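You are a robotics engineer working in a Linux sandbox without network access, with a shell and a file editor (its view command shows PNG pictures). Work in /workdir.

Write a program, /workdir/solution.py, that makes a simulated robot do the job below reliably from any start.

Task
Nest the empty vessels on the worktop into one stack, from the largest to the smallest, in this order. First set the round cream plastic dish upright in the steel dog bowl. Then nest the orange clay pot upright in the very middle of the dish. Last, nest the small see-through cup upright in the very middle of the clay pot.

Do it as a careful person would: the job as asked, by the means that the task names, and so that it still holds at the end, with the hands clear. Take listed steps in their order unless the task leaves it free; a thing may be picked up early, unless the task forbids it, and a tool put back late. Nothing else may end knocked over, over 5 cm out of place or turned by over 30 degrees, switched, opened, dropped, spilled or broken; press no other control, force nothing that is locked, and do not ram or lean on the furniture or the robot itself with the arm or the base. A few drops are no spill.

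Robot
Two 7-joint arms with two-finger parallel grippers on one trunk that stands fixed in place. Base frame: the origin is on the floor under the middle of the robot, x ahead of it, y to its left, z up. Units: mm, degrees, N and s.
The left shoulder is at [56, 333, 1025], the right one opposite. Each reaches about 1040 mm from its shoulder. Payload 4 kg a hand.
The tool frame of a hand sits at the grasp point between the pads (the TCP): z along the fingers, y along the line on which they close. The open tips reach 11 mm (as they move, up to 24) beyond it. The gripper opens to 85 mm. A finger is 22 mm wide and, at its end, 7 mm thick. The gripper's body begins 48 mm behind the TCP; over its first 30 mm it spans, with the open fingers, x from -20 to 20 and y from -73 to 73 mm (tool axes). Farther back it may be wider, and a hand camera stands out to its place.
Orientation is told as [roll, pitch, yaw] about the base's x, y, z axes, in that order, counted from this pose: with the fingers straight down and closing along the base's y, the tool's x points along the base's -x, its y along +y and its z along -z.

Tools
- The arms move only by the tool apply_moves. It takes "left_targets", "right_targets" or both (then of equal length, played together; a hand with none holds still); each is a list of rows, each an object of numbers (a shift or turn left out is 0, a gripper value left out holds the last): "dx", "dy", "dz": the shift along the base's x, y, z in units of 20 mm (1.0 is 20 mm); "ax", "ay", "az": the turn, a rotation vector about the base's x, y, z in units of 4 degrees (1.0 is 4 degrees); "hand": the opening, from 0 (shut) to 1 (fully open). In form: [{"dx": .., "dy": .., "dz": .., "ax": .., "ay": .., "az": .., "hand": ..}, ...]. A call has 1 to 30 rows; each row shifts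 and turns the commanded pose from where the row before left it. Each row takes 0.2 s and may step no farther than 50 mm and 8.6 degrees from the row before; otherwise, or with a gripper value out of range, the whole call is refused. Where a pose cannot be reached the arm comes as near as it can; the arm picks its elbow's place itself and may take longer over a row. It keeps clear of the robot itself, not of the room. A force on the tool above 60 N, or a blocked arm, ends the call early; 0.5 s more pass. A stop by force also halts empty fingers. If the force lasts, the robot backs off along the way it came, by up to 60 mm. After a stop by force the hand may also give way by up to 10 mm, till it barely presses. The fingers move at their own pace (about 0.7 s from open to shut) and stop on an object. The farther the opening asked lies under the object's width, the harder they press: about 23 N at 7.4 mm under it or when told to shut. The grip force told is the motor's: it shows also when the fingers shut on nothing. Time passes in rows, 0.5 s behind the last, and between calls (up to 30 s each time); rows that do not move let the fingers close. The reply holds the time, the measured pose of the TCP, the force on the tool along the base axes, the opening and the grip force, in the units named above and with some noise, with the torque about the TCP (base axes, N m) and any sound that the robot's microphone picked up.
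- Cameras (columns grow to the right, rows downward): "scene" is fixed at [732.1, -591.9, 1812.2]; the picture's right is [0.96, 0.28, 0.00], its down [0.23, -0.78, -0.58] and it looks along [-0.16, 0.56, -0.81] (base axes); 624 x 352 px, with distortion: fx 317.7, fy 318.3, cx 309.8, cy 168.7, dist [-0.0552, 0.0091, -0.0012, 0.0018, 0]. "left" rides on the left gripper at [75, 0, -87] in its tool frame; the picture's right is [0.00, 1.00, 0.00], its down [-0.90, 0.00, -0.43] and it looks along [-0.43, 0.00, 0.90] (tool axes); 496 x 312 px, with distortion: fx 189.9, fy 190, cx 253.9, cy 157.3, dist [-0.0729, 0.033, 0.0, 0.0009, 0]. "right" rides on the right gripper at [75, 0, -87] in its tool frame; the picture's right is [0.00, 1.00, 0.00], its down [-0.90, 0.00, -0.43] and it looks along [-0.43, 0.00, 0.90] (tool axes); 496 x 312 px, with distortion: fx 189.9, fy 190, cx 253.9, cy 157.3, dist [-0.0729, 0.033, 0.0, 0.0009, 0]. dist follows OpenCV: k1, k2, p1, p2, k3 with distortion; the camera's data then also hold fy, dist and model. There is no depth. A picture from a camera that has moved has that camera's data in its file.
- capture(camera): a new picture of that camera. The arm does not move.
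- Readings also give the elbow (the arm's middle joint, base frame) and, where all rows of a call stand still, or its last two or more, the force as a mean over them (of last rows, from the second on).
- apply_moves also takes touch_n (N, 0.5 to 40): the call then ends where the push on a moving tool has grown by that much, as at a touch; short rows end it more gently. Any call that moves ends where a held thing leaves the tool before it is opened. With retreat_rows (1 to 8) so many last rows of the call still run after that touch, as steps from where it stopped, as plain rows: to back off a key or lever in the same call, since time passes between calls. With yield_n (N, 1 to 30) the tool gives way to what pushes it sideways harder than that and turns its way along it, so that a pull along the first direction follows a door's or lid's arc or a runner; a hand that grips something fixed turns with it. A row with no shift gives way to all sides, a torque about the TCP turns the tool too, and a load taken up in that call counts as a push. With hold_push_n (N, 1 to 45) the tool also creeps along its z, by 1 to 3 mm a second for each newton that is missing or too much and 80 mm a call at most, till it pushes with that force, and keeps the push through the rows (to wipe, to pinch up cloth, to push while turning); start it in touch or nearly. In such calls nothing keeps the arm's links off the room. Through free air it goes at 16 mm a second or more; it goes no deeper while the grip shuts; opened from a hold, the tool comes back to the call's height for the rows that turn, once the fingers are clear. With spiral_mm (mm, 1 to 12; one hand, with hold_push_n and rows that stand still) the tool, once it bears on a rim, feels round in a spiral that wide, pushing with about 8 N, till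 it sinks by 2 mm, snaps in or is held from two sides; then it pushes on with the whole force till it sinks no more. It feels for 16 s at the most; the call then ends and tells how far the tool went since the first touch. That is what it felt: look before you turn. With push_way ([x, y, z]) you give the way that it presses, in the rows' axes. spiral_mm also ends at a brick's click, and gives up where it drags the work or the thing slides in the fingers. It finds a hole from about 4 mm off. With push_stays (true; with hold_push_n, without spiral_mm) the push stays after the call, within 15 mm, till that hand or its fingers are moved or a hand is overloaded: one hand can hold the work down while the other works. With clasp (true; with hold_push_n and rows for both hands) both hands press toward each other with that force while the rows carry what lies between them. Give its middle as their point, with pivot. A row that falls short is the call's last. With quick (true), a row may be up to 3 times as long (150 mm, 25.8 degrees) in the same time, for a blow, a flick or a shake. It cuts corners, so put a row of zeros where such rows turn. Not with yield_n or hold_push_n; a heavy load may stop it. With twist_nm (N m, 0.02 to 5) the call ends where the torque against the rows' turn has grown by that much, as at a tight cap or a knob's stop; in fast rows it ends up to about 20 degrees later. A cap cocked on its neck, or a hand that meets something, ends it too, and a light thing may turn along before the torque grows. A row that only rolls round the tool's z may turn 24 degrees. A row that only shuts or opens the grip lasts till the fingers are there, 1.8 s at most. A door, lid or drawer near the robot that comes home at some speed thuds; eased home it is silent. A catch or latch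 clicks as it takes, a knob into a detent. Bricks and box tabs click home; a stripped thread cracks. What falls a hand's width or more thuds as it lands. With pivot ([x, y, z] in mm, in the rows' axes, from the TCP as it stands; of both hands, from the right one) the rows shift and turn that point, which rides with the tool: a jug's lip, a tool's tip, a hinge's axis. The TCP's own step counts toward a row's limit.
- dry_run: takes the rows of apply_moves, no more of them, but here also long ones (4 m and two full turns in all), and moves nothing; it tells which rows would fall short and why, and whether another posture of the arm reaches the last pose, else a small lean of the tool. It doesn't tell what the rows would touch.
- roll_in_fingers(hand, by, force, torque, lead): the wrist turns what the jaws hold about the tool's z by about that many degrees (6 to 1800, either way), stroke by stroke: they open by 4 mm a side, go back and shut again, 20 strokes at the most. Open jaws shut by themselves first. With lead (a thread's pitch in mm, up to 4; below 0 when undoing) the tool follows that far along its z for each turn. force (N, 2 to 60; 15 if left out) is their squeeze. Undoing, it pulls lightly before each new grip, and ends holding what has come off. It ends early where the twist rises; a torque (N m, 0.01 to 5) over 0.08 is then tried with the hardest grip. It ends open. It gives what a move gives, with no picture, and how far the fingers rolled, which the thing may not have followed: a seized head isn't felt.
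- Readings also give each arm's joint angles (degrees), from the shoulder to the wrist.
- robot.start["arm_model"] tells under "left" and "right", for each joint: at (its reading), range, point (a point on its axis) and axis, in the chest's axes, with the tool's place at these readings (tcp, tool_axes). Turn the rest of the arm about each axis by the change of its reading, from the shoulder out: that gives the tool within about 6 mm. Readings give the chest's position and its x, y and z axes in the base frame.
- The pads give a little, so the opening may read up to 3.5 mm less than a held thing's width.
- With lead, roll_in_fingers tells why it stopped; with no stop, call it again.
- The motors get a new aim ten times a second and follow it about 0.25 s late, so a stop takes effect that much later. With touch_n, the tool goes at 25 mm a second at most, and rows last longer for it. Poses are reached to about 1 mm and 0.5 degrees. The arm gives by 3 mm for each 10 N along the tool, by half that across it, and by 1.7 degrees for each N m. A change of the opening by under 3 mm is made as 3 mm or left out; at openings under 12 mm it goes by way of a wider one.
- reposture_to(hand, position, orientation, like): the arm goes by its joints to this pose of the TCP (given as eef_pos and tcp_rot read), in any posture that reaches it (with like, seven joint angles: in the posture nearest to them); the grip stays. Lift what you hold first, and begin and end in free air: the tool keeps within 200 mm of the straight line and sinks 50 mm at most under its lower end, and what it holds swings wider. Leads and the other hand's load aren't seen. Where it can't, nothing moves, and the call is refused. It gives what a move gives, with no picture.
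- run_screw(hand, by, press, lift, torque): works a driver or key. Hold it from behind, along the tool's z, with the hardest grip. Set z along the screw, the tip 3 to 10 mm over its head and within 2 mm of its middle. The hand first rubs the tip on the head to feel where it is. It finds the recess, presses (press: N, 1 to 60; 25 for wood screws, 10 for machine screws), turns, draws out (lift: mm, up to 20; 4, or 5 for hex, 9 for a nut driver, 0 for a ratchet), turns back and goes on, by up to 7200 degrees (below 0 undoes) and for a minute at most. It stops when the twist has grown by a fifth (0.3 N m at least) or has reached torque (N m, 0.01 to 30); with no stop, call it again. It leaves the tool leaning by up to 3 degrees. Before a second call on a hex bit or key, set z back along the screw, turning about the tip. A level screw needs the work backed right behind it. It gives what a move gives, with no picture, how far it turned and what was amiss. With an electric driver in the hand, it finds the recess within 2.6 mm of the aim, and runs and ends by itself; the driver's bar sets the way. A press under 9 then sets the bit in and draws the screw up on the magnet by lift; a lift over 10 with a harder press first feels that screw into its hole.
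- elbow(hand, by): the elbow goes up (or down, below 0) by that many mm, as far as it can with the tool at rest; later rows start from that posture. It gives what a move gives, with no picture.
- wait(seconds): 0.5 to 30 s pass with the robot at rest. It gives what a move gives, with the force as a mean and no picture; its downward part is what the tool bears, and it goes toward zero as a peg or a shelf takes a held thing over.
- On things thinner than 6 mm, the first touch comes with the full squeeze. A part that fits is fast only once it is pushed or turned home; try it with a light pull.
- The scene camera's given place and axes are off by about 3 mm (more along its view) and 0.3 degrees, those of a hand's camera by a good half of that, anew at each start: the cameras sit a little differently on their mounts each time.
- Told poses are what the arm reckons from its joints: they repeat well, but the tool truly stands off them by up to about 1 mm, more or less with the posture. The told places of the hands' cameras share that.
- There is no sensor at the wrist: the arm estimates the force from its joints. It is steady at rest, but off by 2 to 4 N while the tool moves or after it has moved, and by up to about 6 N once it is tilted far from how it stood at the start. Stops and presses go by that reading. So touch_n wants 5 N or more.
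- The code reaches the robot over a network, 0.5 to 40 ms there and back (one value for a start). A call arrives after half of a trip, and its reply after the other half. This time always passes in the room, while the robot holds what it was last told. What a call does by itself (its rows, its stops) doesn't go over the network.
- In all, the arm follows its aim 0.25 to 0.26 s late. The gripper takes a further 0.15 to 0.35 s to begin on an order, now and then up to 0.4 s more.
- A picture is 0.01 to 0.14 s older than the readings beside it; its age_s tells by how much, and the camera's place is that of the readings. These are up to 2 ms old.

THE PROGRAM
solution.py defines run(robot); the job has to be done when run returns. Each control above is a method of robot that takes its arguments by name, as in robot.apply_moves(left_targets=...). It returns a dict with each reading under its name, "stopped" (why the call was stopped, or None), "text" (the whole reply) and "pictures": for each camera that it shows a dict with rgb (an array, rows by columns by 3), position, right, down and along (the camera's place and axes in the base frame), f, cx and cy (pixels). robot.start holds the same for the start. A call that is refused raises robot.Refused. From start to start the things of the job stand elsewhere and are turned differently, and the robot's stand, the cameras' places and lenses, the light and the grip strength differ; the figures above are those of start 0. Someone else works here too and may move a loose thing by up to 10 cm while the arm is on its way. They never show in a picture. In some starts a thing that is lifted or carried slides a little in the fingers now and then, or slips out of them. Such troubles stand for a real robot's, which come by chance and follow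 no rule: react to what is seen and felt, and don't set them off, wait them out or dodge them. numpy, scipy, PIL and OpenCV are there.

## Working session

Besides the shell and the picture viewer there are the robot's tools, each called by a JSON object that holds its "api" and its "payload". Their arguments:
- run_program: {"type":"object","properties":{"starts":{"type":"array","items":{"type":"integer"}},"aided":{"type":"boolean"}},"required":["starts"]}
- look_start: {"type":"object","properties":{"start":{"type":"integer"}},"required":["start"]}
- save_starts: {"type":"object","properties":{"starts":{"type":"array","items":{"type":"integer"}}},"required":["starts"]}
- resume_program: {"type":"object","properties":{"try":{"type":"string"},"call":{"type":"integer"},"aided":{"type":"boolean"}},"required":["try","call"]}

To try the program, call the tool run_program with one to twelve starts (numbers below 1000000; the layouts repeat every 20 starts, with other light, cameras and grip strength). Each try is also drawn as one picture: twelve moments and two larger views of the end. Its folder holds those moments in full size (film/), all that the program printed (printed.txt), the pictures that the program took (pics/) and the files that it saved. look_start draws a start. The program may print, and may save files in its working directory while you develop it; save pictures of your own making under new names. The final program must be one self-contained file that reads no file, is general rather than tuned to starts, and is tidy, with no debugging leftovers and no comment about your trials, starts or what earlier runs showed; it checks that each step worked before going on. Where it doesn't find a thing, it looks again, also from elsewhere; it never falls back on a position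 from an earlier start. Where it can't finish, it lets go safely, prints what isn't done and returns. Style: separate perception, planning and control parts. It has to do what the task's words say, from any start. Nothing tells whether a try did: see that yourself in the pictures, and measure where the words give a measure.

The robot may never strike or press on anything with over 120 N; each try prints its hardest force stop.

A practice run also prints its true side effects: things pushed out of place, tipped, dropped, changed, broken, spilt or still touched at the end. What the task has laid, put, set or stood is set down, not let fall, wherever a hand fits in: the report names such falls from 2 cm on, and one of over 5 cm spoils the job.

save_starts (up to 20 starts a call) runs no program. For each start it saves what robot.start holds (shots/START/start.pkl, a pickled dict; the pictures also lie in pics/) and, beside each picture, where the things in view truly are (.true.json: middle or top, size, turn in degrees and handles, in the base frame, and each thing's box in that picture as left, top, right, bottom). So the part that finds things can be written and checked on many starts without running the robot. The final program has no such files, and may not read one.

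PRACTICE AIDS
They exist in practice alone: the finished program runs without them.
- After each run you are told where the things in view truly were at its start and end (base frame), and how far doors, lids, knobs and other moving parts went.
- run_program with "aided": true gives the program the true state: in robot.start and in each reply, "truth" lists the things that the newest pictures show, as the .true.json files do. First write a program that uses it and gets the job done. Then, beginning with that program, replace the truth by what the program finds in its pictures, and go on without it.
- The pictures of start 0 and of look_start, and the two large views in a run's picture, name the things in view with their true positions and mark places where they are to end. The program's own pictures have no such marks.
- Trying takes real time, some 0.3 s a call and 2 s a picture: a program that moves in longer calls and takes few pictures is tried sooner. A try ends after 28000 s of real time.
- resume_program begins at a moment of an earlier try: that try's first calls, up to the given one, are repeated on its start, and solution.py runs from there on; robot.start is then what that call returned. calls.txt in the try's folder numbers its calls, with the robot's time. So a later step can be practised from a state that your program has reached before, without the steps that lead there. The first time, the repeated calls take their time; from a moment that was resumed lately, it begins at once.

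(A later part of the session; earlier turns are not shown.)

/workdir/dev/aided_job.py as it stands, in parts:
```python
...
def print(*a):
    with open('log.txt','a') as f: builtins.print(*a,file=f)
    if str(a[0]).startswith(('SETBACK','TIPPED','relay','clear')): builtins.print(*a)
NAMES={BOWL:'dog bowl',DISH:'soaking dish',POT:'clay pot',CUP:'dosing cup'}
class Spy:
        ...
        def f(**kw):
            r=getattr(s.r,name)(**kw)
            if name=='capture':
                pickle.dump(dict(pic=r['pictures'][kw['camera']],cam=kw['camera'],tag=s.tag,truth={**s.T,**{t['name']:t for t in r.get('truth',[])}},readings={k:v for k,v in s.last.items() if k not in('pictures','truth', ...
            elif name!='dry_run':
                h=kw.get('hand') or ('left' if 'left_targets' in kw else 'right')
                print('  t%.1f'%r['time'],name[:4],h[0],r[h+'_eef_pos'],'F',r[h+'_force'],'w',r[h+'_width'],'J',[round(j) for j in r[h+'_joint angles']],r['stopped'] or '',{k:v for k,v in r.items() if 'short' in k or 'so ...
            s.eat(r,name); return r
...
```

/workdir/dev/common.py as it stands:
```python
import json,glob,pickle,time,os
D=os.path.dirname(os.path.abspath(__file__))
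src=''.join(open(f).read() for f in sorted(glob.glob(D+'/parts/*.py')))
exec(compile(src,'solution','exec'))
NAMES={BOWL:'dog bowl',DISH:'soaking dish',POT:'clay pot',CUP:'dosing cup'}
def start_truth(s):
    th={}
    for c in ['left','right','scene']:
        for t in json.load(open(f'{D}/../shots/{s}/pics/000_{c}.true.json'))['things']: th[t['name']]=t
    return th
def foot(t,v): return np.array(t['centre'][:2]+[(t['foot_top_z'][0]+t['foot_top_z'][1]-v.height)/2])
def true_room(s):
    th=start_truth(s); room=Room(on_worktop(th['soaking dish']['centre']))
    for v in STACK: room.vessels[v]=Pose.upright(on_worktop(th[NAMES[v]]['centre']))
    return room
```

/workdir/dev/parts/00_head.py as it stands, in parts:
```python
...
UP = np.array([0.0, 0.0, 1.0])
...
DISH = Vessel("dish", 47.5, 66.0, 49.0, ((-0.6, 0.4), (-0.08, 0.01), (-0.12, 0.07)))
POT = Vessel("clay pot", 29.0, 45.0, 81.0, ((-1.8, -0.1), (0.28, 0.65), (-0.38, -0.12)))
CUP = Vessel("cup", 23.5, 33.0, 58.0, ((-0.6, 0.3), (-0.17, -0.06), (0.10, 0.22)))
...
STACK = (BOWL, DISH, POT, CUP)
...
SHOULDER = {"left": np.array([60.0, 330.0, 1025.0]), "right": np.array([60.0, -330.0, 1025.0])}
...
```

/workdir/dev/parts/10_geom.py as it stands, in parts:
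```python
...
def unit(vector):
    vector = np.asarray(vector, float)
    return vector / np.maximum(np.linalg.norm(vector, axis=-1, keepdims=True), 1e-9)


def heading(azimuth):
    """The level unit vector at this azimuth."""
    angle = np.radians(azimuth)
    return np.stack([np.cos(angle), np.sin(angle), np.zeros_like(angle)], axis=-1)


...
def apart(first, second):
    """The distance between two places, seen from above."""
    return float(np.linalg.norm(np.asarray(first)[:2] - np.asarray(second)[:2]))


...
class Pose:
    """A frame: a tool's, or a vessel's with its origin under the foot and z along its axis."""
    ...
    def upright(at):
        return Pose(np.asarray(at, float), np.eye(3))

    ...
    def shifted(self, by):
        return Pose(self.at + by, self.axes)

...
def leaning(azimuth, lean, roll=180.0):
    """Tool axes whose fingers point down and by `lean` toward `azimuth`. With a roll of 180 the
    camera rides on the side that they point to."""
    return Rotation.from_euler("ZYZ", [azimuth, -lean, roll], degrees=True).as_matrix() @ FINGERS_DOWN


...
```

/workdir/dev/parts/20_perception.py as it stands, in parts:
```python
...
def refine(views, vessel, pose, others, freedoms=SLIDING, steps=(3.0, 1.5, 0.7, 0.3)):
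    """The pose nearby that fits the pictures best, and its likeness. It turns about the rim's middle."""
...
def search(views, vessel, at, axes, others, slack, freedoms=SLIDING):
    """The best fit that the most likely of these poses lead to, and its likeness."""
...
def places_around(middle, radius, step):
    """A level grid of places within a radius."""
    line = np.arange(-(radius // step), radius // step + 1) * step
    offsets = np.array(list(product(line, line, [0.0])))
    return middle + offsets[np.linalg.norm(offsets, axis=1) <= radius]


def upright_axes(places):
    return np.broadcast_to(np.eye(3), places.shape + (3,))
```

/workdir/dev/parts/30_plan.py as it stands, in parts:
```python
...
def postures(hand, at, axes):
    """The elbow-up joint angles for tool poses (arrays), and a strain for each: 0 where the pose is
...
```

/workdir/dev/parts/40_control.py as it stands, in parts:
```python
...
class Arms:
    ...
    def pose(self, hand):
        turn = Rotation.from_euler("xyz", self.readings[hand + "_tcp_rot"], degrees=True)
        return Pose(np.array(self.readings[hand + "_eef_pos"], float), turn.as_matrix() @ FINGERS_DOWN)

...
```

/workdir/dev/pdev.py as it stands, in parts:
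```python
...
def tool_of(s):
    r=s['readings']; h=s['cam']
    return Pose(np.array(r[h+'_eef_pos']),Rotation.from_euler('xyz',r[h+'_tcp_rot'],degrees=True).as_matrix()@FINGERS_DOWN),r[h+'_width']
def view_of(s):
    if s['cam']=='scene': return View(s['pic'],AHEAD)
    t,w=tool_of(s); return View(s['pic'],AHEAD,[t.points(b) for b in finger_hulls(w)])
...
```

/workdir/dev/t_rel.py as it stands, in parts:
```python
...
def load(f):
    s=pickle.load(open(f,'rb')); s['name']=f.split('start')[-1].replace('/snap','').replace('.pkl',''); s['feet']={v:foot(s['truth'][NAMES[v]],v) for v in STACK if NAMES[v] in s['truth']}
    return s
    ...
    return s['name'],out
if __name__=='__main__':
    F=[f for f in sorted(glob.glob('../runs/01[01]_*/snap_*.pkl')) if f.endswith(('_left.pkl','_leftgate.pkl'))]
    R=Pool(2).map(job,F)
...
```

```bash
cd /workdir/dev && cat > t_held.py <<'E'
from t_rel import *
def free_ways(view,vessel,pose):
    ray=unit(pose.at+vessel.height*pose.axis-view.eye); side=unit(np.cross(ray,view.axes[:,1]))
    F=np.zeros((5,6)); F[:3,:3]=[side,np.cross(ray,side),2*ray]; F[3:,3:]=pose.axes.T[:2]*57/vessel.height
    return F
def job(f):
    s=load(f); tag=f.split('_')[-1][:3]; v={'ish':DISH,'pot':POT,'cup':CUP}[tag]; b=STACK[STACK.index(v)-1]
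    n=int(f.split('snap_')[1][:3]); d=os.path.dirname(f)
    nxt=lambda t:[g for g in sorted(glob.glob(d+'/snap_*'+t+'.pkl')) if int(g.split('snap_')[1][:3])>n][0]
    try: down=load(nxt('down_'+tag)); left=load(nxt('_left'))
    except IndexError: return None
    if apart(left['feet'][v],left['feet'][b])>20: return None
    view=view_of(s); p=Pose.upright(s['feet'][v]); z=910+4*STACK.index(b)
    t0=time.time()
    q,sc=refine([view],v,p.shifted([2,-1,1]),{},free_ways(view,v,p)); t=time.time()-t0
    q2,sc2=refine([view],v,p.shifted([2,-1,0]),{})
    oth={u:Pose.upright(ft) for u,ft in s['feet'].items() if u is not b}; oth[v]=q
    bp=Pose.upright(np.append(s['feet'][b][:2],z)); g=places_around(bp.at+[2,1,0],20,4); bq,bsc=search([view],b,g,upright_axes(g),oth,2.5)
    move=tool_of(down)[0].at-tool_of(s)[0].at
    true=left['feet'][v]-left['feet'][b]
    e=(q.at+move-bq.at-true)[:2]; e2=(q2.at+move-bq.at-true)[:2]
    return '%-24s sc %.2f/%.2f tilt %4.1f (%d) dz %5.1f | below sc %.2f err %4.1f | err5 %4.1f err2 %4.1f  true %4.1f  %.2fs'%(s['name'],sc,sc2,q.tilt,s['truth'][NAMES[v]]['tilt'],(q.at-p.at)[2],bsc,apart(bq.at,bp.at),np.hypot(*e),np.hypot(*e2),np.hypot(*true[:2]),t)
if __name__=='__main__':
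    for k in sys.argv[1:]:
        F=[f for f in sorted(glob.glob('../runs/01[01]_*/snap_*.pkl')) if k in f]
        print('\n'.join(filter(None,Pool(2).map(job,F))))
E
python3 t_held.py low_pot over_pot
```

```text
1_039_right_low_pot      sc 0.60/0.49 tilt  2.8 (1) dz   2.7 | below sc 0.70 err  3.9 | err5  1.3 err2  2.2  true  2.0  0.16s
2_046_right_low_pot      sc 0.61/0.47 tilt  3.0 (1) dz   2.1 | below sc 0.75 err  0.3 | err5  0.6 err2  0.9  true  0.0  0.19s
3_039_left_low_pot       sc 0.61/0.47 tilt  4.2 (0) dz   1.7 | below sc 0.63 err  2.2 | err5  2.1 err2  1.2  true  0.0  0.06s
4_039_right_low_pot      sc 0.64/0.58 tilt  3.9 (1) dz   2.5 | below sc 0.77 err  3.0 | err5  5.0 err2  0.4  true  2.0  0.09s
5_039_right_low_pot      sc 0.73/0.53 tilt  4.2 (2) dz   1.5 | below sc 0.73 err  2.6 | err5  4.9 err2  2.8  true  1.0  0.09s
6_039_right_low_pot      sc 0.63/0.55 tilt  2.7 (2) dz   3.1 | below sc 0.81 err  0.1 | err5  4.0 err2  0.3  true  1.0  0.07s
7_062_right_low_pot      sc 0.71/0.66 tilt  2.9 (4) dz  -2.0 | below sc 0.76 err  1.7 | err5  3.2 err2  1.2  true  1.4  0.06s
8_046_right_low_pot      sc 0.69/0.59 tilt  1.2 (1) dz   5.2 | below sc 0.78 err  2.9 | err5  5.9 err2  1.3  true  1.0  0.07s
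29_044_right_low_pot     sc 0.60/0.48 tilt  3.0 (0) dz  -0.2 | below sc 0.76 err  2.8 | err5  0.9 err2  2.3  true  0.0  0.06s
30_046_right_low_pot     sc 0.58/0.46 tilt  4.2 (1) dz  -1.0 | below sc 0.60 err  1.8 | err5  0.8 err2  2.8  true  1.0  0.06s
31_039_left_low_pot      sc 0.68/0.52 tilt  3.9 (1) dz   3.6 | below sc 0.77 err  1.7 | err5  3.4 err2  2.4  true  0.0  0.06s
32_039_right_low_pot     sc 0.47/0.44 tilt  5.8 (1) dz   5.8 | below sc 0.70 err  0.8 | err5  5.6 err2  2.1  true  0.0  0.06s
33_046_right_low_pot     sc 0.59/0.37 tilt  4.2 (1) dz   3.9 | below sc 0.72 err  2.2 | err5  1.3 err2  2.3  true  0.0  0.08s
34_039_left_low_pot      sc 0.57/0.38 tilt  2.8 (0) dz   1.2 | below sc 0.75 err  2.5 | err5  0.9 err2  4.0  true  0.0  0.06s
36_039_right_low_pot     sc 0.61/0.53 tilt  3.2 (0) dz   3.4 | below sc 0.76 err  1.4 | err5  0.5 err2  2.4  true  1.0  0.06s
38_039_right_low_pot     sc 0.58/0.49 tilt  3.5 (0) dz   2.2 | below sc 0.68 err  2.6 | err5  1.2 err2  1.6  true  1.0  0.08s
39_039_right_low_pot     sc 0.59/0.43 tilt  3.5 (1) dz   1.2 | below sc 0.80 err  4.6 | err5  2.2 err2  2.7  true  0.0  0.06s
1_036_right_hover_pot    sc 0.58/0.45 tilt  1.7 (1) dz   2.1 | below sc 0.79 err  3.6 | err5  1.0 err2  1.9  true  2.0  0.13s
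1_038_right_over_pot     sc 0.54/0.43 tilt  3.5 (1) dz  -1.1 | below sc 0.80 err  3.5 | err5  4.1 err2  2.2  true  2.0  0.08s
2_043_right_hover_pot    sc 0.55/0.49 tilt  6.2 (1) dz   1.9 | below sc 0.74 err  0.3 | err5  3.7 err2  0.8  true  0.0  0.11s
2_045_right_over_pot     sc 0.56/0.49 tilt  6.4 (1) dz   1.9 | below sc 0.74 err  0.1 | err5  3.9 err2  0.8  true  0.0  0.10s
3_036_left_hover_pot     sc 0.67/0.43 tilt  4.0 (0) dz   1.7 | below sc 0.75 err  2.0 | err5  2.3 err2  1.6  true  0.0  0.10s
3_038_left_over_pot      sc 0.65/0.44 tilt  3.8 (0) dz   2.1 | below sc 0.75 err  2.0 | err5  2.3 err2  1.1  true  0.0  0.12s
4_036_right_hover_pot    sc 0.71/0.70 tilt  2.3 (1) dz   4.3 | below sc 0.77 err  3.2 | err5  5.2 err2  0.1  true  2.0  0.06s
4_038_right_over_pot     sc 0.73/0.69 tilt  2.4 (1) dz   1.5 | below sc 0.77 err  3.1 | err5  2.6 err2  0.1  true  2.0  0.06s
5_036_right_hover_pot    sc 0.72/0.50 tilt  1.5 (2) dz   6.7 | below sc 0.86 err  3.0 | err5  4.8 err2  1.7  true  1.0  0.09s
5_038_right_over_pot     sc 0.77/0.50 tilt  4.5 (2) dz   2.0 | below sc 0.87 err  2.9 | err5  5.3 err2  1.6  true  1.0  0.09s
6_036_right_hover_pot    sc 0.77/0.71 tilt  6.5 (2) dz  -3.7 | below sc 0.82 err  0.3 | err5  8.8 err2  0.6  true  1.0  0.07s
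6_038_right_over_pot     sc 0.76/0.70 tilt  4.2 (2) dz  -2.2 | below sc 0.82 err  0.2 | err5  5.8 err2  0.2  true  1.0  0.07s
7_059_right_hover_pot    sc 0.77/0.73 tilt  3.6 (4) dz  -5.3 | below sc 0.81 err  1.9 | err5  5.9 err2  1.7  true  1.4  0.09s
7_061_right_over_pot     sc 0.77/0.73 tilt  2.8 (3) dz  -1.3 | below sc 0.81 err  2.1 | err5  2.3 err2  1.8  true  1.4  0.07s
8_043_right_hover_pot    sc 0.80/0.62 tilt  3.2 (1) dz   1.8 | below sc 0.84 err  3.5 | err5  3.1 err2  0.4  true  1.0  0.09s
8_045_right_over_pot     sc 0.79/0.62 tilt  2.5 (1) dz   1.7 | below sc 0.83 err  3.5 | err5  2.0 err2  0.5  true  1.0  0.08s
29_041_right_hover_pot   sc 0.60/0.51 tilt  4.3 (0) dz   0.7 | below sc 0.81 err  3.5 | err5  1.3 err2  1.2  true  0.0  0.07s
29_043_right_over_pot    sc 0.60/0.49 tilt  5.0 (1) dz   0.7 | below sc 0.80 err  3.2 | err5  1.5 err2  1.0  true  0.0  0.08s
30_043_right_hover_pot   sc 0.64/0.41 tilt  3.3 (1) dz  -4.0 | below sc 0.68 err  2.1 | err5  0.9 err2  3.8  true  1.0  0.06s
30_045_right_over_pot    sc 0.65/0.47 tilt  3.2 (1) dz  -4.2 | below sc 0.68 err  2.2 | err5  1.0 err2  3.1  true  1.0  0.06s
31_036_left_hover_pot    sc 0.67/0.57 tilt  2.5 (1) dz   8.7 | below sc 0.84 err  1.7 | err5  6.9 err2  2.5  true  0.0  0.06s
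31_038_left_over_pot     sc 0.67/0.51 tilt  2.3 (1) dz   8.5 | below sc 0.84 err  1.7 | err5  6.9 err2  0.6  true  0.0  0.05s
32_036_right_hover_pot   sc 0.59/0.44 tilt  4.0 (1) dz   6.6 | below sc 0.80 err  0.6 | err5  2.6 err2  1.7  true  0.0  0.08s
32_038_right_over_pot    sc 0.59/0.43 tilt  4.4 (1) dz   6.7 | below sc 0.79 err  0.5 | err5  2.3 err2  1.8  true  0.0  0.10s
33_043_right_hover_pot   sc 0.61/0.46 tilt  4.3 (1) dz   5.2 | below sc 0.77 err  1.7 | err5  1.4 err2  0.5  true  0.0  0.06s
33_045_right_over_pot    sc 0.59/0.46 tilt  2.2 (1) dz   3.2 | below sc 0.76 err  1.7 | err5  1.3 err2  0.7  true  0.0  0.06s
34_036_left_hover_pot    sc 0.58/0.36 tilt  2.6 (0) dz   2.2 | below sc 0.81 err  2.5 | err5  1.3 err2  4.3  true  0.0  0.05s
34_038_left_over_pot     sc 0.57/0.46 tilt  5.4 (0) dz   5.4 | below sc 0.82 err  2.6 | err5  1.3 err2  0.9  true  0.0  0.11s
36_036_right_hover_pot   sc 0.59/0.49 tilt  3.1 (0) dz   2.8 | below sc 0.83 err  2.0 | err5  0.3 err2  1.7  true  1.0  0.07s
36_038_right_over_pot    sc 0.59/0.49 tilt  2.6 (0) dz   2.8 | below sc 0.83 err  2.0 | err5  0.2 err2  1.7  true  1.0  0.07s
38_036_right_hover_pot   sc 0.55/0.47 tilt  4.5 (0) dz   3.7 | below sc 0.75 err  3.0 | err5  1.8 err2  0.8  true  1.0  0.08s
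38_038_right_over_pot    sc 0.63/0.45 tilt  3.4 (0) dz   0.0 | below sc 0.70 err  3.0 | err5  2.6 err2  1.0  true  1.0  0.07s
39_036_right_hover_pot   sc 0.57/0.42 tilt  1.9 (1) dz   1.3 | below sc 0.82 err  4.5 | err5  0.7 err2  2.4  true  0.0  0.06s
39_038_right_over_pot    sc 0.57/0.43 tilt  2.0 (1) dz   1.5 | below sc 0.80 err  4.5 | err5  0.2 err2  0.4  true  0.0  0.06s
```

```bash
cd /workdir/dev && python3 t_held.py over_ish over_cup
```

```text
1_018_left_hover_ish     sc 0.43/0.38 tilt  5.6 (2) dz   1.3 | below sc 0.66 err  1.4 | err5  2.2 err2  1.3  true  1.0  0.07s
1_020_left_over_ish      sc 0.46/0.38 tilt  3.6 (2) dz   0.9 | below sc 0.66 err  1.3 | err5  1.4 err2  1.0  true  1.0  0.07s
2_018_left_hover_ish     sc 0.46/0.36 tilt  1.6 (1) dz   2.1 | below sc 0.74 err  3.8 | err5  3.6 err2  1.6  true  1.4  0.05s
2_020_left_over_ish      sc 0.45/0.36 tilt  4.0 (2) dz   3.2 | below sc 0.74 err  3.8 | err5  3.2 err2  1.4  true  1.4  0.06s
3_018_left_hover_ish     sc 0.50/0.43 tilt  6.2 (2) dz  -2.1 | below sc 0.80 err  1.0 | err5  3.9 err2  1.5  true  1.4  0.07s
3_020_left_over_ish      sc 0.50/0.43 tilt  6.3 (2) dz  -1.8 | below sc 0.80 err  0.9 | err5  4.1 err2  2.1  true  1.4  0.08s
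4_018_left_hover_ish     sc 0.41/0.37 tilt  4.1 (3) dz  -1.9 | below sc 0.77 err  0.3 | err5  4.3 err2  1.9  true  1.4  0.09s
4_020_left_over_ish      sc 0.48/0.41 tilt  3.1 (3) dz   1.1 | below sc 0.78 err  0.2 | err5  2.8 err2  2.6  true  1.4  0.08s
5_018_right_hover_ish    sc 0.47/0.37 tilt  5.4 (2) dz  -0.5 | below sc 0.85 err  1.3 | err5  2.0 err2  4.7  true  1.4  0.08s
5_020_right_over_ish     sc 0.47/0.37 tilt  4.3 (2) dz  -0.1 | below sc 0.86 err  0.9 | err5  2.1 err2  4.0  true  1.4  0.06s
6_018_left_hover_ish     sc 0.50/0.39 tilt  2.7 (1) dz  -1.4 | below sc 0.52 err  4.3 | err5  1.0 err2  0.9  true  1.0  0.05s
6_020_left_over_ish      sc 0.51/0.38 tilt  2.7 (1) dz  -2.2 | below sc 0.51 err  4.8 | err5  1.4 err2  0.9  true  1.0  0.06s
7_034_right_hover_ish    sc 0.45/0.45 tilt  3.6 (1) dz   1.4 | below sc 0.57 err  1.3 | err5  1.8 err2  1.3  true  1.0  0.09s
7_036_right_over_ish     sc 0.45/0.44 tilt  4.1 (1) dz   1.5 | below sc 0.57 err  1.3 | err5  2.2 err2  1.1  true  1.0  0.07s
8_025_left_hover_ish     sc 0.49/0.40 tilt  3.2 (1) dz  -1.7 | below sc 0.54 err  2.1 | err5  2.1 err2  2.6  true  1.4  0.07s
8_027_left_over_ish      sc 0.49/0.40 tilt  3.4 (1) dz  -1.7 | below sc 0.55 err  0.8 | err5  0.6 err2  0.9  true  1.4  0.08s
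29_018_left_hover_ish    sc 0.48/0.43 tilt  3.6 (3) dz   2.9 | below sc 0.77 err  0.2 | err5  2.8 err2  0.7  true  1.0  0.05s
29_020_left_over_ish     sc 0.46/0.44 tilt  5.5 (3) dz  -4.4 | below sc 0.78 err  0.1 | err5  4.3 err2  0.9  true  1.0  0.06s
30_018_right_hover_ish   sc 0.41/0.36 tilt  6.5 (2) dz  -9.3 | below sc 0.59 err  1.4 | err5  7.2 err2  0.4  true  1.0  0.07s
30_020_right_over_ish    sc 0.40/0.31 tilt  5.3 (2) dz  -7.9 | below sc 0.59 err  1.6 | err5  5.4 err2  5.2  true  1.0  0.07s
31_018_left_hover_ish    sc 0.47/0.43 tilt  2.4 (1) dz   1.9 | below sc 0.69 err  3.4 | err5  1.3 err2  1.2  true  1.0  0.06s
31_020_left_over_ish     sc 0.47/0.43 tilt  2.1 (1) dz   2.0 | below sc 0.70 err  3.3 | err5  1.1 err2  1.2  true  1.0  0.07s
32_018_right_hover_ish   sc 0.57/0.42 tilt  3.3 (2) dz  -0.4 | below sc 0.71 err  1.7 | err5  5.2 err2  1.9  true  2.0  0.07s
32_020_right_over_ish    sc 0.56/0.42 tilt  3.4 (2) dz  -0.9 | below sc 0.71 err  1.7 | err5  6.2 err2  1.9  true  2.0  0.08s
33_018_left_hover_ish    sc 0.55/0.51 tilt  1.3 (1) dz  -0.8 | below sc 0.77 err  0.5 | err5  1.9 err2  1.3  true  2.0  0.06s
33_020_left_over_ish     sc 0.55/0.52 tilt  1.1 (1) dz  -0.1 | below sc 0.79 err  0.9 | err5  1.6 err2  1.2  true  2.0  0.07s
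34_018_left_hover_ish    sc 0.51/0.39 tilt  3.9 (2) dz   1.6 | below sc 0.72 err  5.2 | err5  0.8 err2  2.1  true  1.0  0.10s
34_020_left_over_ish     sc 0.54/0.40 tilt  2.5 (2) dz  -0.4 | below sc 0.69 err  5.7 | err5  1.2 err2  2.5  true  1.0  0.06s
35_018_left_hover_ish    sc 0.51/0.37 tilt  2.6 (2) dz   0.8 | below sc 0.55 err  2.1 | err5  0.7 err2  0.9  true  1.0  0.14s
35_020_left_over_ish     sc 0.46/0.37 tilt  5.8 (2) dz  -3.4 | below sc 0.56 err  2.2 | err5  3.5 err2  0.9  true  1.0  0.12s
36_018_right_hover_ish   sc 0.55/0.49 tilt  4.8 (1) dz   3.0 | below sc 0.89 err  2.2 | err5  4.2 err2  0.6  true  1.0  0.05s
36_020_right_over_ish    sc 0.54/0.47 tilt  4.9 (1) dz   2.6 | below sc 0.87 err  2.5 | err5  4.1 err2  0.3  true  1.0  0.07s
37_018_right_hover_ish   sc 0.46/0.36 tilt  5.5 (2) dz  -5.9 | below sc 0.66 err  2.3 | err5  5.7 err2  0.7  true  1.4  0.06s
37_020_right_over_ish    sc 0.46/0.39 tilt  5.5 (2) dz  -5.4 | below sc 0.64 err  2.3 | err5  5.3 err2  1.1  true  1.4  0.07s
38_018_left_hover_ish    sc 0.51/0.38 tilt  2.3 (1) dz  -0.3 | below sc 0.66 err  4.0 | err5  1.5 err2  1.3  true  1.0  0.06s
38_020_left_over_ish     sc 0.51/0.40 tilt  1.8 (1) dz   0.0 | below sc 0.66 err  4.1 | err5  1.1 err2  2.6  true  1.0  0.09s
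39_018_right_hover_ish   sc 0.40/0.47 tilt  8.4 (1) dz -10.3 | below sc 0.83 err  3.8 | err5 10.4 err2  0.6  true  0.0  0.12s
39_020_right_over_ish    sc 0.40/0.46 tilt  7.9 (1) dz  -5.4 | below sc 0.83 err  3.9 | err5  6.6 err2  0.6  true  0.0  0.07s
1_054_right_hover_cup    sc 0.61/0.48 tilt  0.7 (2) dz   3.9 | below sc 0.65 err  4.9 | err5  1.6 err2  0.7  true  0.0  0.11s
1_056_right_over_cup     sc 0.60/0.48 tilt  0.7 (2) dz   4.0 | below sc 0.64 err  4.5 | err5  1.9 err2  0.1  true  0.0  0.06s
2_061_right_hover_cup    sc 0.80/0.79 tilt  7.7 (1) dz  -3.6 | below sc 0.69 err  1.6 | err5  8.0 err2  1.1  true  0.0  0.06s
2_063_right_over_cup     sc 0.80/0.79 tilt  1.5 (1) dz  -0.8 | below sc 0.68 err  1.6 | err5  1.4 err2  1.1  true  0.0  0.07s
3_054_left_hover_cup     sc 0.86/0.69 tilt  3.3 (1) dz   4.6 | below sc 0.74 err  1.8 | err5  3.8 err2  1.6  true  1.4  0.09s
3_056_left_over_cup      sc 0.86/0.71 tilt  5.2 (1) dz   5.9 | below sc 0.75 err  2.1 | err5  5.6 err2  1.6  true  1.4  0.14s
4_054_right_hover_cup    sc 0.71/0.69 tilt  4.9 (1) dz  -0.6 | below sc 0.66 err  2.8 | err5  6.0 err2  1.0  true  0.0  0.15s
4_056_right_over_cup     sc 0.70/0.68 tilt  0.7 (1) dz  -0.1 | below sc 0.70 err  2.5 | err5  1.4 err2  0.8  true  0.0  0.12s
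5_054_right_hover_cup    sc 0.65/0.45 tilt  1.1 (1) dz   4.1 | below sc 0.68 err  3.5 | err5  1.1 err2  1.3  true  0.0  0.08s
5_056_right_over_cup     sc 0.64/0.47 tilt  1.4 (1) dz   3.8 | below sc 0.71 err  3.5 | err5  1.3 err2  1.4  true  0.0  0.12s
6_054_right_hover_cup    sc 0.74/0.67 tilt  4.6 (1) dz  -1.5 | below sc 0.70 err  0.6 | err5  3.5 err2  1.3  true  1.0  0.11s
6_056_right_over_cup     sc 0.75/0.67 tilt  5.4 (1) dz  -2.3 | below sc 0.70 err  0.4 | err5  4.5 err2  1.5  true  1.0  0.10s
7_077_right_hover_cup    sc 0.75/0.74 tilt  6.6 (1) dz   1.4 | below sc 0.73 err  1.3 | err5  7.2 err2  1.1  true  0.0  0.05s
7_079_right_over_cup     sc 0.76/0.74 tilt  4.0 (1) dz  -1.1 | below sc 0.73 err  1.5 | err5  3.8 err2  0.9  true  0.0  0.13s
8_077_left_hover_cup     sc 0.74/0.70 tilt  2.5 (1) dz  -0.4 | below sc 0.67 err  5.5 | err5  4.1 err2  1.7  true  0.0  0.09s
8_079_left_over_cup      sc 0.73/0.70 tilt  3.0 (1) dz  -0.4 | below sc 0.67 err  4.7 | err5  3.8 err2  0.8  true  0.0  0.10s
29_059_right_hover_cup   sc 0.64/0.41 tilt  2.7 (0) dz   2.0 | below sc 0.67 err  1.3 | err5  1.8 err2  1.7  true  1.0  0.08s
29_061_right_over_cup    sc 0.64/0.41 tilt  2.7 (0) dz   2.5 | below sc 0.68 err  1.2 | err5  1.7 err2  3.0  true  1.0  0.09s
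30_061_right_hover_cup   sc 0.62/0.55 tilt  1.0 (2) dz  -1.9 | below sc 0.67 err  2.8 | err5  0.8 err2  1.2  true  0.0  0.10s
30_063_right_over_cup    sc 0.62/0.55 tilt  1.0 (2) dz  -1.4 | below sc 0.67 err  2.5 | err5  1.5 err2  1.7  true  0.0  0.12s
31_054_left_hover_cup    sc 0.77/0.63 tilt  1.9 (1) dz   2.2 | below sc 0.68 err  0.7 | err5  1.5 err2  0.5  true  0.0  0.09s
31_056_left_over_cup     sc 0.80/0.61 tilt  3.2 (1) dz   2.1 | below sc 0.73 err  0.5 | err5  3.0 err2  0.9  true  0.0  0.06s
32_054_right_hover_cup   sc 0.71/0.46 tilt  2.6 (0) dz   5.2 | below sc 0.68 err  2.2 | err5  0.6 err2  2.5  true  1.0  0.08s
32_056_right_over_cup    sc 0.69/0.48 tilt  2.3 (0) dz   2.9 | below sc 0.70 err  2.2 | err5  4.0 err2  2.4  true  1.0  0.09s
33_061_right_hover_cup   sc 0.73/0.62 tilt  1.9 (0) dz   3.7 | below sc 0.72 err  2.1 | err5  2.1 err2  0.9  true  0.0  0.08s
33_063_right_over_cup    sc 0.76/0.63 tilt  0.9 (0) dz   1.6 | below sc 0.73 err  2.6 | err5  0.9 err2  0.5  true  0.0  0.08s
34_054_left_hover_cup    sc 0.58/0.51 tilt 14.9 (1) dz  -5.3 | below sc 0.63 err  2.7 | err5 10.2 err2  5.6  true  0.0  0.08s
34_056_left_over_cup     sc 0.57/0.49 tilt  6.6 (1) dz  -4.0 | below sc 0.70 err  4.5 | err5  9.9 err2  1.7  true  0.0  0.09s
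36_054_right_hover_cup   sc 0.78/0.80 tilt  6.5 (1) dz   0.8 | below sc 0.80 err  1.9 | err5  6.3 err2  0.6  true  0.0  0.06s
36_056_right_over_cup    sc 0.83/0.79 tilt  3.5 (1) dz   0.2 | below sc 0.79 err  2.1 | err5  3.4 err2  0.4  true  0.0  0.08s
37_043_left_hover_cup    sc 0.51/0.36 tilt 15.0 (1) dz -10.7 | below sc 0.43 err  2.7 | err5 18.8 err2  4.0  true  0.0  0.12s
37_045_left_over_cup     sc 0.52/0.37 tilt 14.3 (1) dz -10.6 | below sc 0.43 err  2.9 | err5 17.7 err2  4.5  true  0.0  0.10s
38_054_right_hover_cup   sc 0.62/0.41 tilt  2.4 (1) dz   3.2 | below sc 0.70 err  3.3 | err5  1.7 err2  1.8  true  0.0  0.07s
38_056_right_over_cup    sc 0.64/0.43 tilt  2.3 (1) dz   3.1 | below sc 0.67 err  3.2 | err5  1.5 err2  2.4  true  0.0  0.08s
39_061_right_hover_cup   sc 0.63/0.56 tilt  1.1 (2) dz   3.0 | below sc 0.68 err  4.4 | err5  1.5 err2  0.3  true  0.0  0.09s
39_063_right_over_cup    sc 0.63/0.55 tilt  1.1 (2) dz   3.2 | below sc 0.67 err  4.5 | err5  1.3 err2  0.3  true  0.0  0.09s
```

```bash
cd /workdir; ls runs/011_start35 | grep -v snap; grep -v "^  t" runs/011_start35/log.txt | head -60; cat runs/011_start35/printed.txt | tail; cd dev; cat > /tmp/p.py <<'E'
from common import *
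for az,d,h,lean in product((8,14),(230,270),(1230,1290,1340),(8,20,35)):
    p=Pose(SHOULDER['left']*[1,1,0]+d*heading(az)+h*UP,leaning(az,lean)); j,s=postures('left',p.at,p.axes)
    print(az,d,h,lean,p.at.round(),j.round(),s.round(2))
E
PYTHONPATH=. python3 /tmp/p.py | head -18; python3 -c "
import pickle; s=pickle.load(open('../shots/0/start.pkl','rb')); print([j['range'] for j in s['arm_model']['left']['joints']] if 'joints' in s['arm_model']['left'] else s['arm_model']['left'])"
```

```text
calls.txt
film
film.png
log.txt
pics
printed.txt
solution.py
drag ('left', array([ -60., -104.,    0.]), array([672., 184., 962.]), [[-0.41, -0.87, 0.29], [-0.71, 0.5, 0.5], [-0.57, 0.0, -0.82]]) 1.5557923849999997
      * soaking dish [640, 119, 934] tilt 0 yaw -93.0 [910.0, 959.0]
planned 0.13037689100000005
transfer dish left turn 0.0 lean 20 cost 0.00 [-53.  39.  57.]
      * soaking dish [642, 122, 936] tilt 2 yaw -90.0 [908.0, 963.0]
      * soaking dish [641, 121, 950] tilt 2 yaw -90.0 [923.0, 977.0]
      * soaking dish [580, -87, 1003] tilt 2 yaw -90.0 [976.0, 1030.0]
      * soaking dish [537, -228, 997] tilt 2 yaw -91.0 [970.0, 1024.0]
      * soaking dish [536, -227, 996] tilt 2 yaw -91.0 [969.0, 1023.0]
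      * soaking dish [536, -227, 954] tilt 2 yaw -91.0 [926.0, 981.0]
      * soaking dish [537, -227, 940] tilt 3 yaw -91.0 [912.0, 968.0]
      * soaking dish [536, -228, 938] tilt 0 yaw -91.0 [914.0, 963.0]
planned 0.12034861900000005
transfer clay pot right turn 0.0 lean 0 cost 0.00 [-42.   0.  89.]
      * clay pot [497, 84, 950] tilt 0 yaw 113.0 [910.0, 991.0]
      * clay pot [496, 85, 965] tilt 1 yaw 112.0 [924.0, 1006.0]
      * clay pot [473, -49, 947] tilt 80 yaw -154.0 [882.0, 1013.0]
      * clay pot [471, -50, 948] tilt 79 yaw -154.0 [880.0, 1015.0]
      * clay pot [453, -69, 947] tilt 80 yaw -146.0 [882.0, 1012.0]
SETBACK the right hand did not arrive: stopped in row 10 (right hand): the held thing left the tool; the commanded pose is now the measured one
TIPPED clay pot
SETBACK the right hand did not arrive: stopped in row 10 (right hand): the held thing left the tool; the commanded pose is now the measured one
TIPPED clay pot
{'at': [-50.8, 19.04, -90.19, 77.53, 19.56, 101.89, 144.87], 'range': [[-175.0, 175.0], [-126.0, 126.0], [-175.0, 175.0], [2.0, 145.0], [-175.0, 175.0], [-117.0, 117.0], [-175.0, 175.0]], 'point': [[60.0, 330.0, -128.4], [55.8, 333.4, 0.0], [94.3, 390.6, 198.9], [133.8, 439.1, 399.8], [296.6, 316.7, 444.7], [381.1, 256.8, 466.4], [381.1, 256.9, 298.9]], 'axis': [[0.0, 0.0, -1.0], [-0.775, 0.632, 0.0], [0.2061, 0.2528, 0.9453], [0.6, 0.7305, -0.3262], [0.7993, -0.5648, 0.2051], [0.5769, 0.8169, 0.0015], [0.0001, 0.0018, -1.0]], 'slides': [False, False, False, False, False, False, False], 'tcp': [381.1, 257.2, 156.9], 'tool_axes': [[-1.0, 0.0018, -0.0001], [0.0018, 1.0, 0.0018], [0.0001, 0.0018, -1.0]]}Traceback (most recent call last):
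  File "/tmp/p.py", line 1, in <module>
    from common import *
  File "/workdir/dev/common.py", line 4, in <module>
    exec(compile(src,'solution','exec'))
    ~~~~^^^^^^^^^^^^^^^^^^^^^^^^^^^^^^^^
  File "solution", line 10, in <module>
    return th
    ^^^^^^
ModuleNotFoundError: No module named 'cv2'
```

```bash
cd /workdir/dev; cp /tmp/p.py p_tmp.py; python3 p_tmp.py | head -18; rm p_tmp.py; cat tplan.py
```

```text
8 230 1230 8 [ 288.  362. 1230.] [ -8. -15.   0.  86.  -0. 102.   0.] inf
8 230 1230 20 [ 288.  362. 1230.] [ -8. -24.   0.  93.   0.  91.  -0.] inf
8 230 1230 35 [ 288.  362. 1230.] [ -8. -35.   0. 104.   0.  76.  -0.] inf
8 230 1290 8 [ 288.  362. 1290.] [ -8. -12.   0.  71.  -0. 112.   0.] inf
8 230 1290 20 [ 288.  362. 1290.] [ -8. -20.   0.  79.   0. 101.  -0.] inf
8 230 1290 35 [ 288.  362. 1290.] [ -8. -31.   0.  91.   0.  85.  -0.] inf
8 230 1340 8 [ 288.  362. 1340.] [ -8.  -7.   0.  57.   0. 122.   0.] inf
8 230 1340 20 [ 288.  362. 1340.] [ -8. -16.   0.  66.   0. 110.  -0.] inf
8 230 1340 35 [ 288.  362. 1340.] [ -8. -27.   0.  79.   0.  93.  -0.] inf
8 270 1230 8 [ 327.  368. 1230.] [ -8. -10.   0.  82.  -0. 100.   0.] 0.91
8 270 1230 20 [ 327.  368. 1230.] [ -8. -19.   0.  91.   0.  88.  -0.] inf
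8 270 1230 35 [ 327.  368. 1230.] [ -8. -30.   0. 102.   0.  72.  -0.] inf
8 270 1290 8 [ 327.  368. 1290.] [ -8.  -6.   0.  67.  -0. 111.   0.] 0.93
8 270 1290 20 [ 327.  368. 1290.] [ -8. -15.   0.  77.   0.  99.   0.] inf
8 270 1290 35 [ 327.  368. 1290.] [ -8. -27.   0.  90.   0.  82.  -0.] inf
8 270 1340 8 [ 327.  368. 1340.] [ -8.  -2.   0.  52.  -0. 122.   0.] inf
8 270 1340 20 [ 327.  368. 1340.] [ -8. -11.   0.  64.   0. 108.   0.] 0.98
8 270 1340 35 [ 327.  368. 1340.] [ -8. -23.   0.  78.   0.  90.   0.] inf
from common import *
import sys
for s in (map(int,sys.argv[1:]) if sys.argv[1:] else range(20)):
    room=true_room(s); t0=time.time(); out=f'{s}: '
    for _ in range(3):
        d=plan_drag(room,DISH)
        if d: break
        was=room.vessels[DISH]
        b=min((POT,CUP),key=lambda u:apart(room.vessels[u].at,was.at))
        t,place=plan_relay(room,b,lambda p:apart(p,was.at)>300); out+=f'clear {b.name} {(place-room.corner)[:2]} '
        room=room.with_vessel_at(b,place)
    if d:
        stops=between([d.entry.backed(90),d.entry,d.tool.shifted(d.shift),d.entry.shifted(d.shift).backed(90)],10,5)
        g=room.gap(*arrays(stops),hand_balls(0),(DISH,)).min()
        room.vessels[DISH]=room.vessels[DISH].shifted(d.shift)
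        out+=f'drag {d.hand[0]} {np.round(d.shift[:2])} lean {180-d.tool.tilt:.0f} gap {g:.0f} end {room.headroom_gap(DISH,room.vessels[DISH].at):.0f} st {strain_along(d.hand,stops):.1f} ({time.time()-t0:.1f}s)'
    else: out+='NO DRAG'
    for v,below in zip(STACK[1:],STACK):
        t0=time.time(); rest,hover=nest_places(room,below); t=plan_transfer(room,v,rest,hover,True)
        if not t:
            t,place=plan_relay(room,v,lambda p:apart(p,room.vessels[v].at)>50 and plan_transfer(room.with_vessel_at(v,p),v,rest,hover,True)); out+=f' | relay {(place-room.corner)[:2]}'
        out+=f' | {v.name[-4:]} '+(f'{t.hand[0]} lean {180-t.grasp.tool.tilt:.0f} turn {t.turn:.0f}' if t else 'NONE')+f' ({time.time()-t0:.1f}s)'
        room.vessels[v]=Pose.upright(rest)
    print(out)
```

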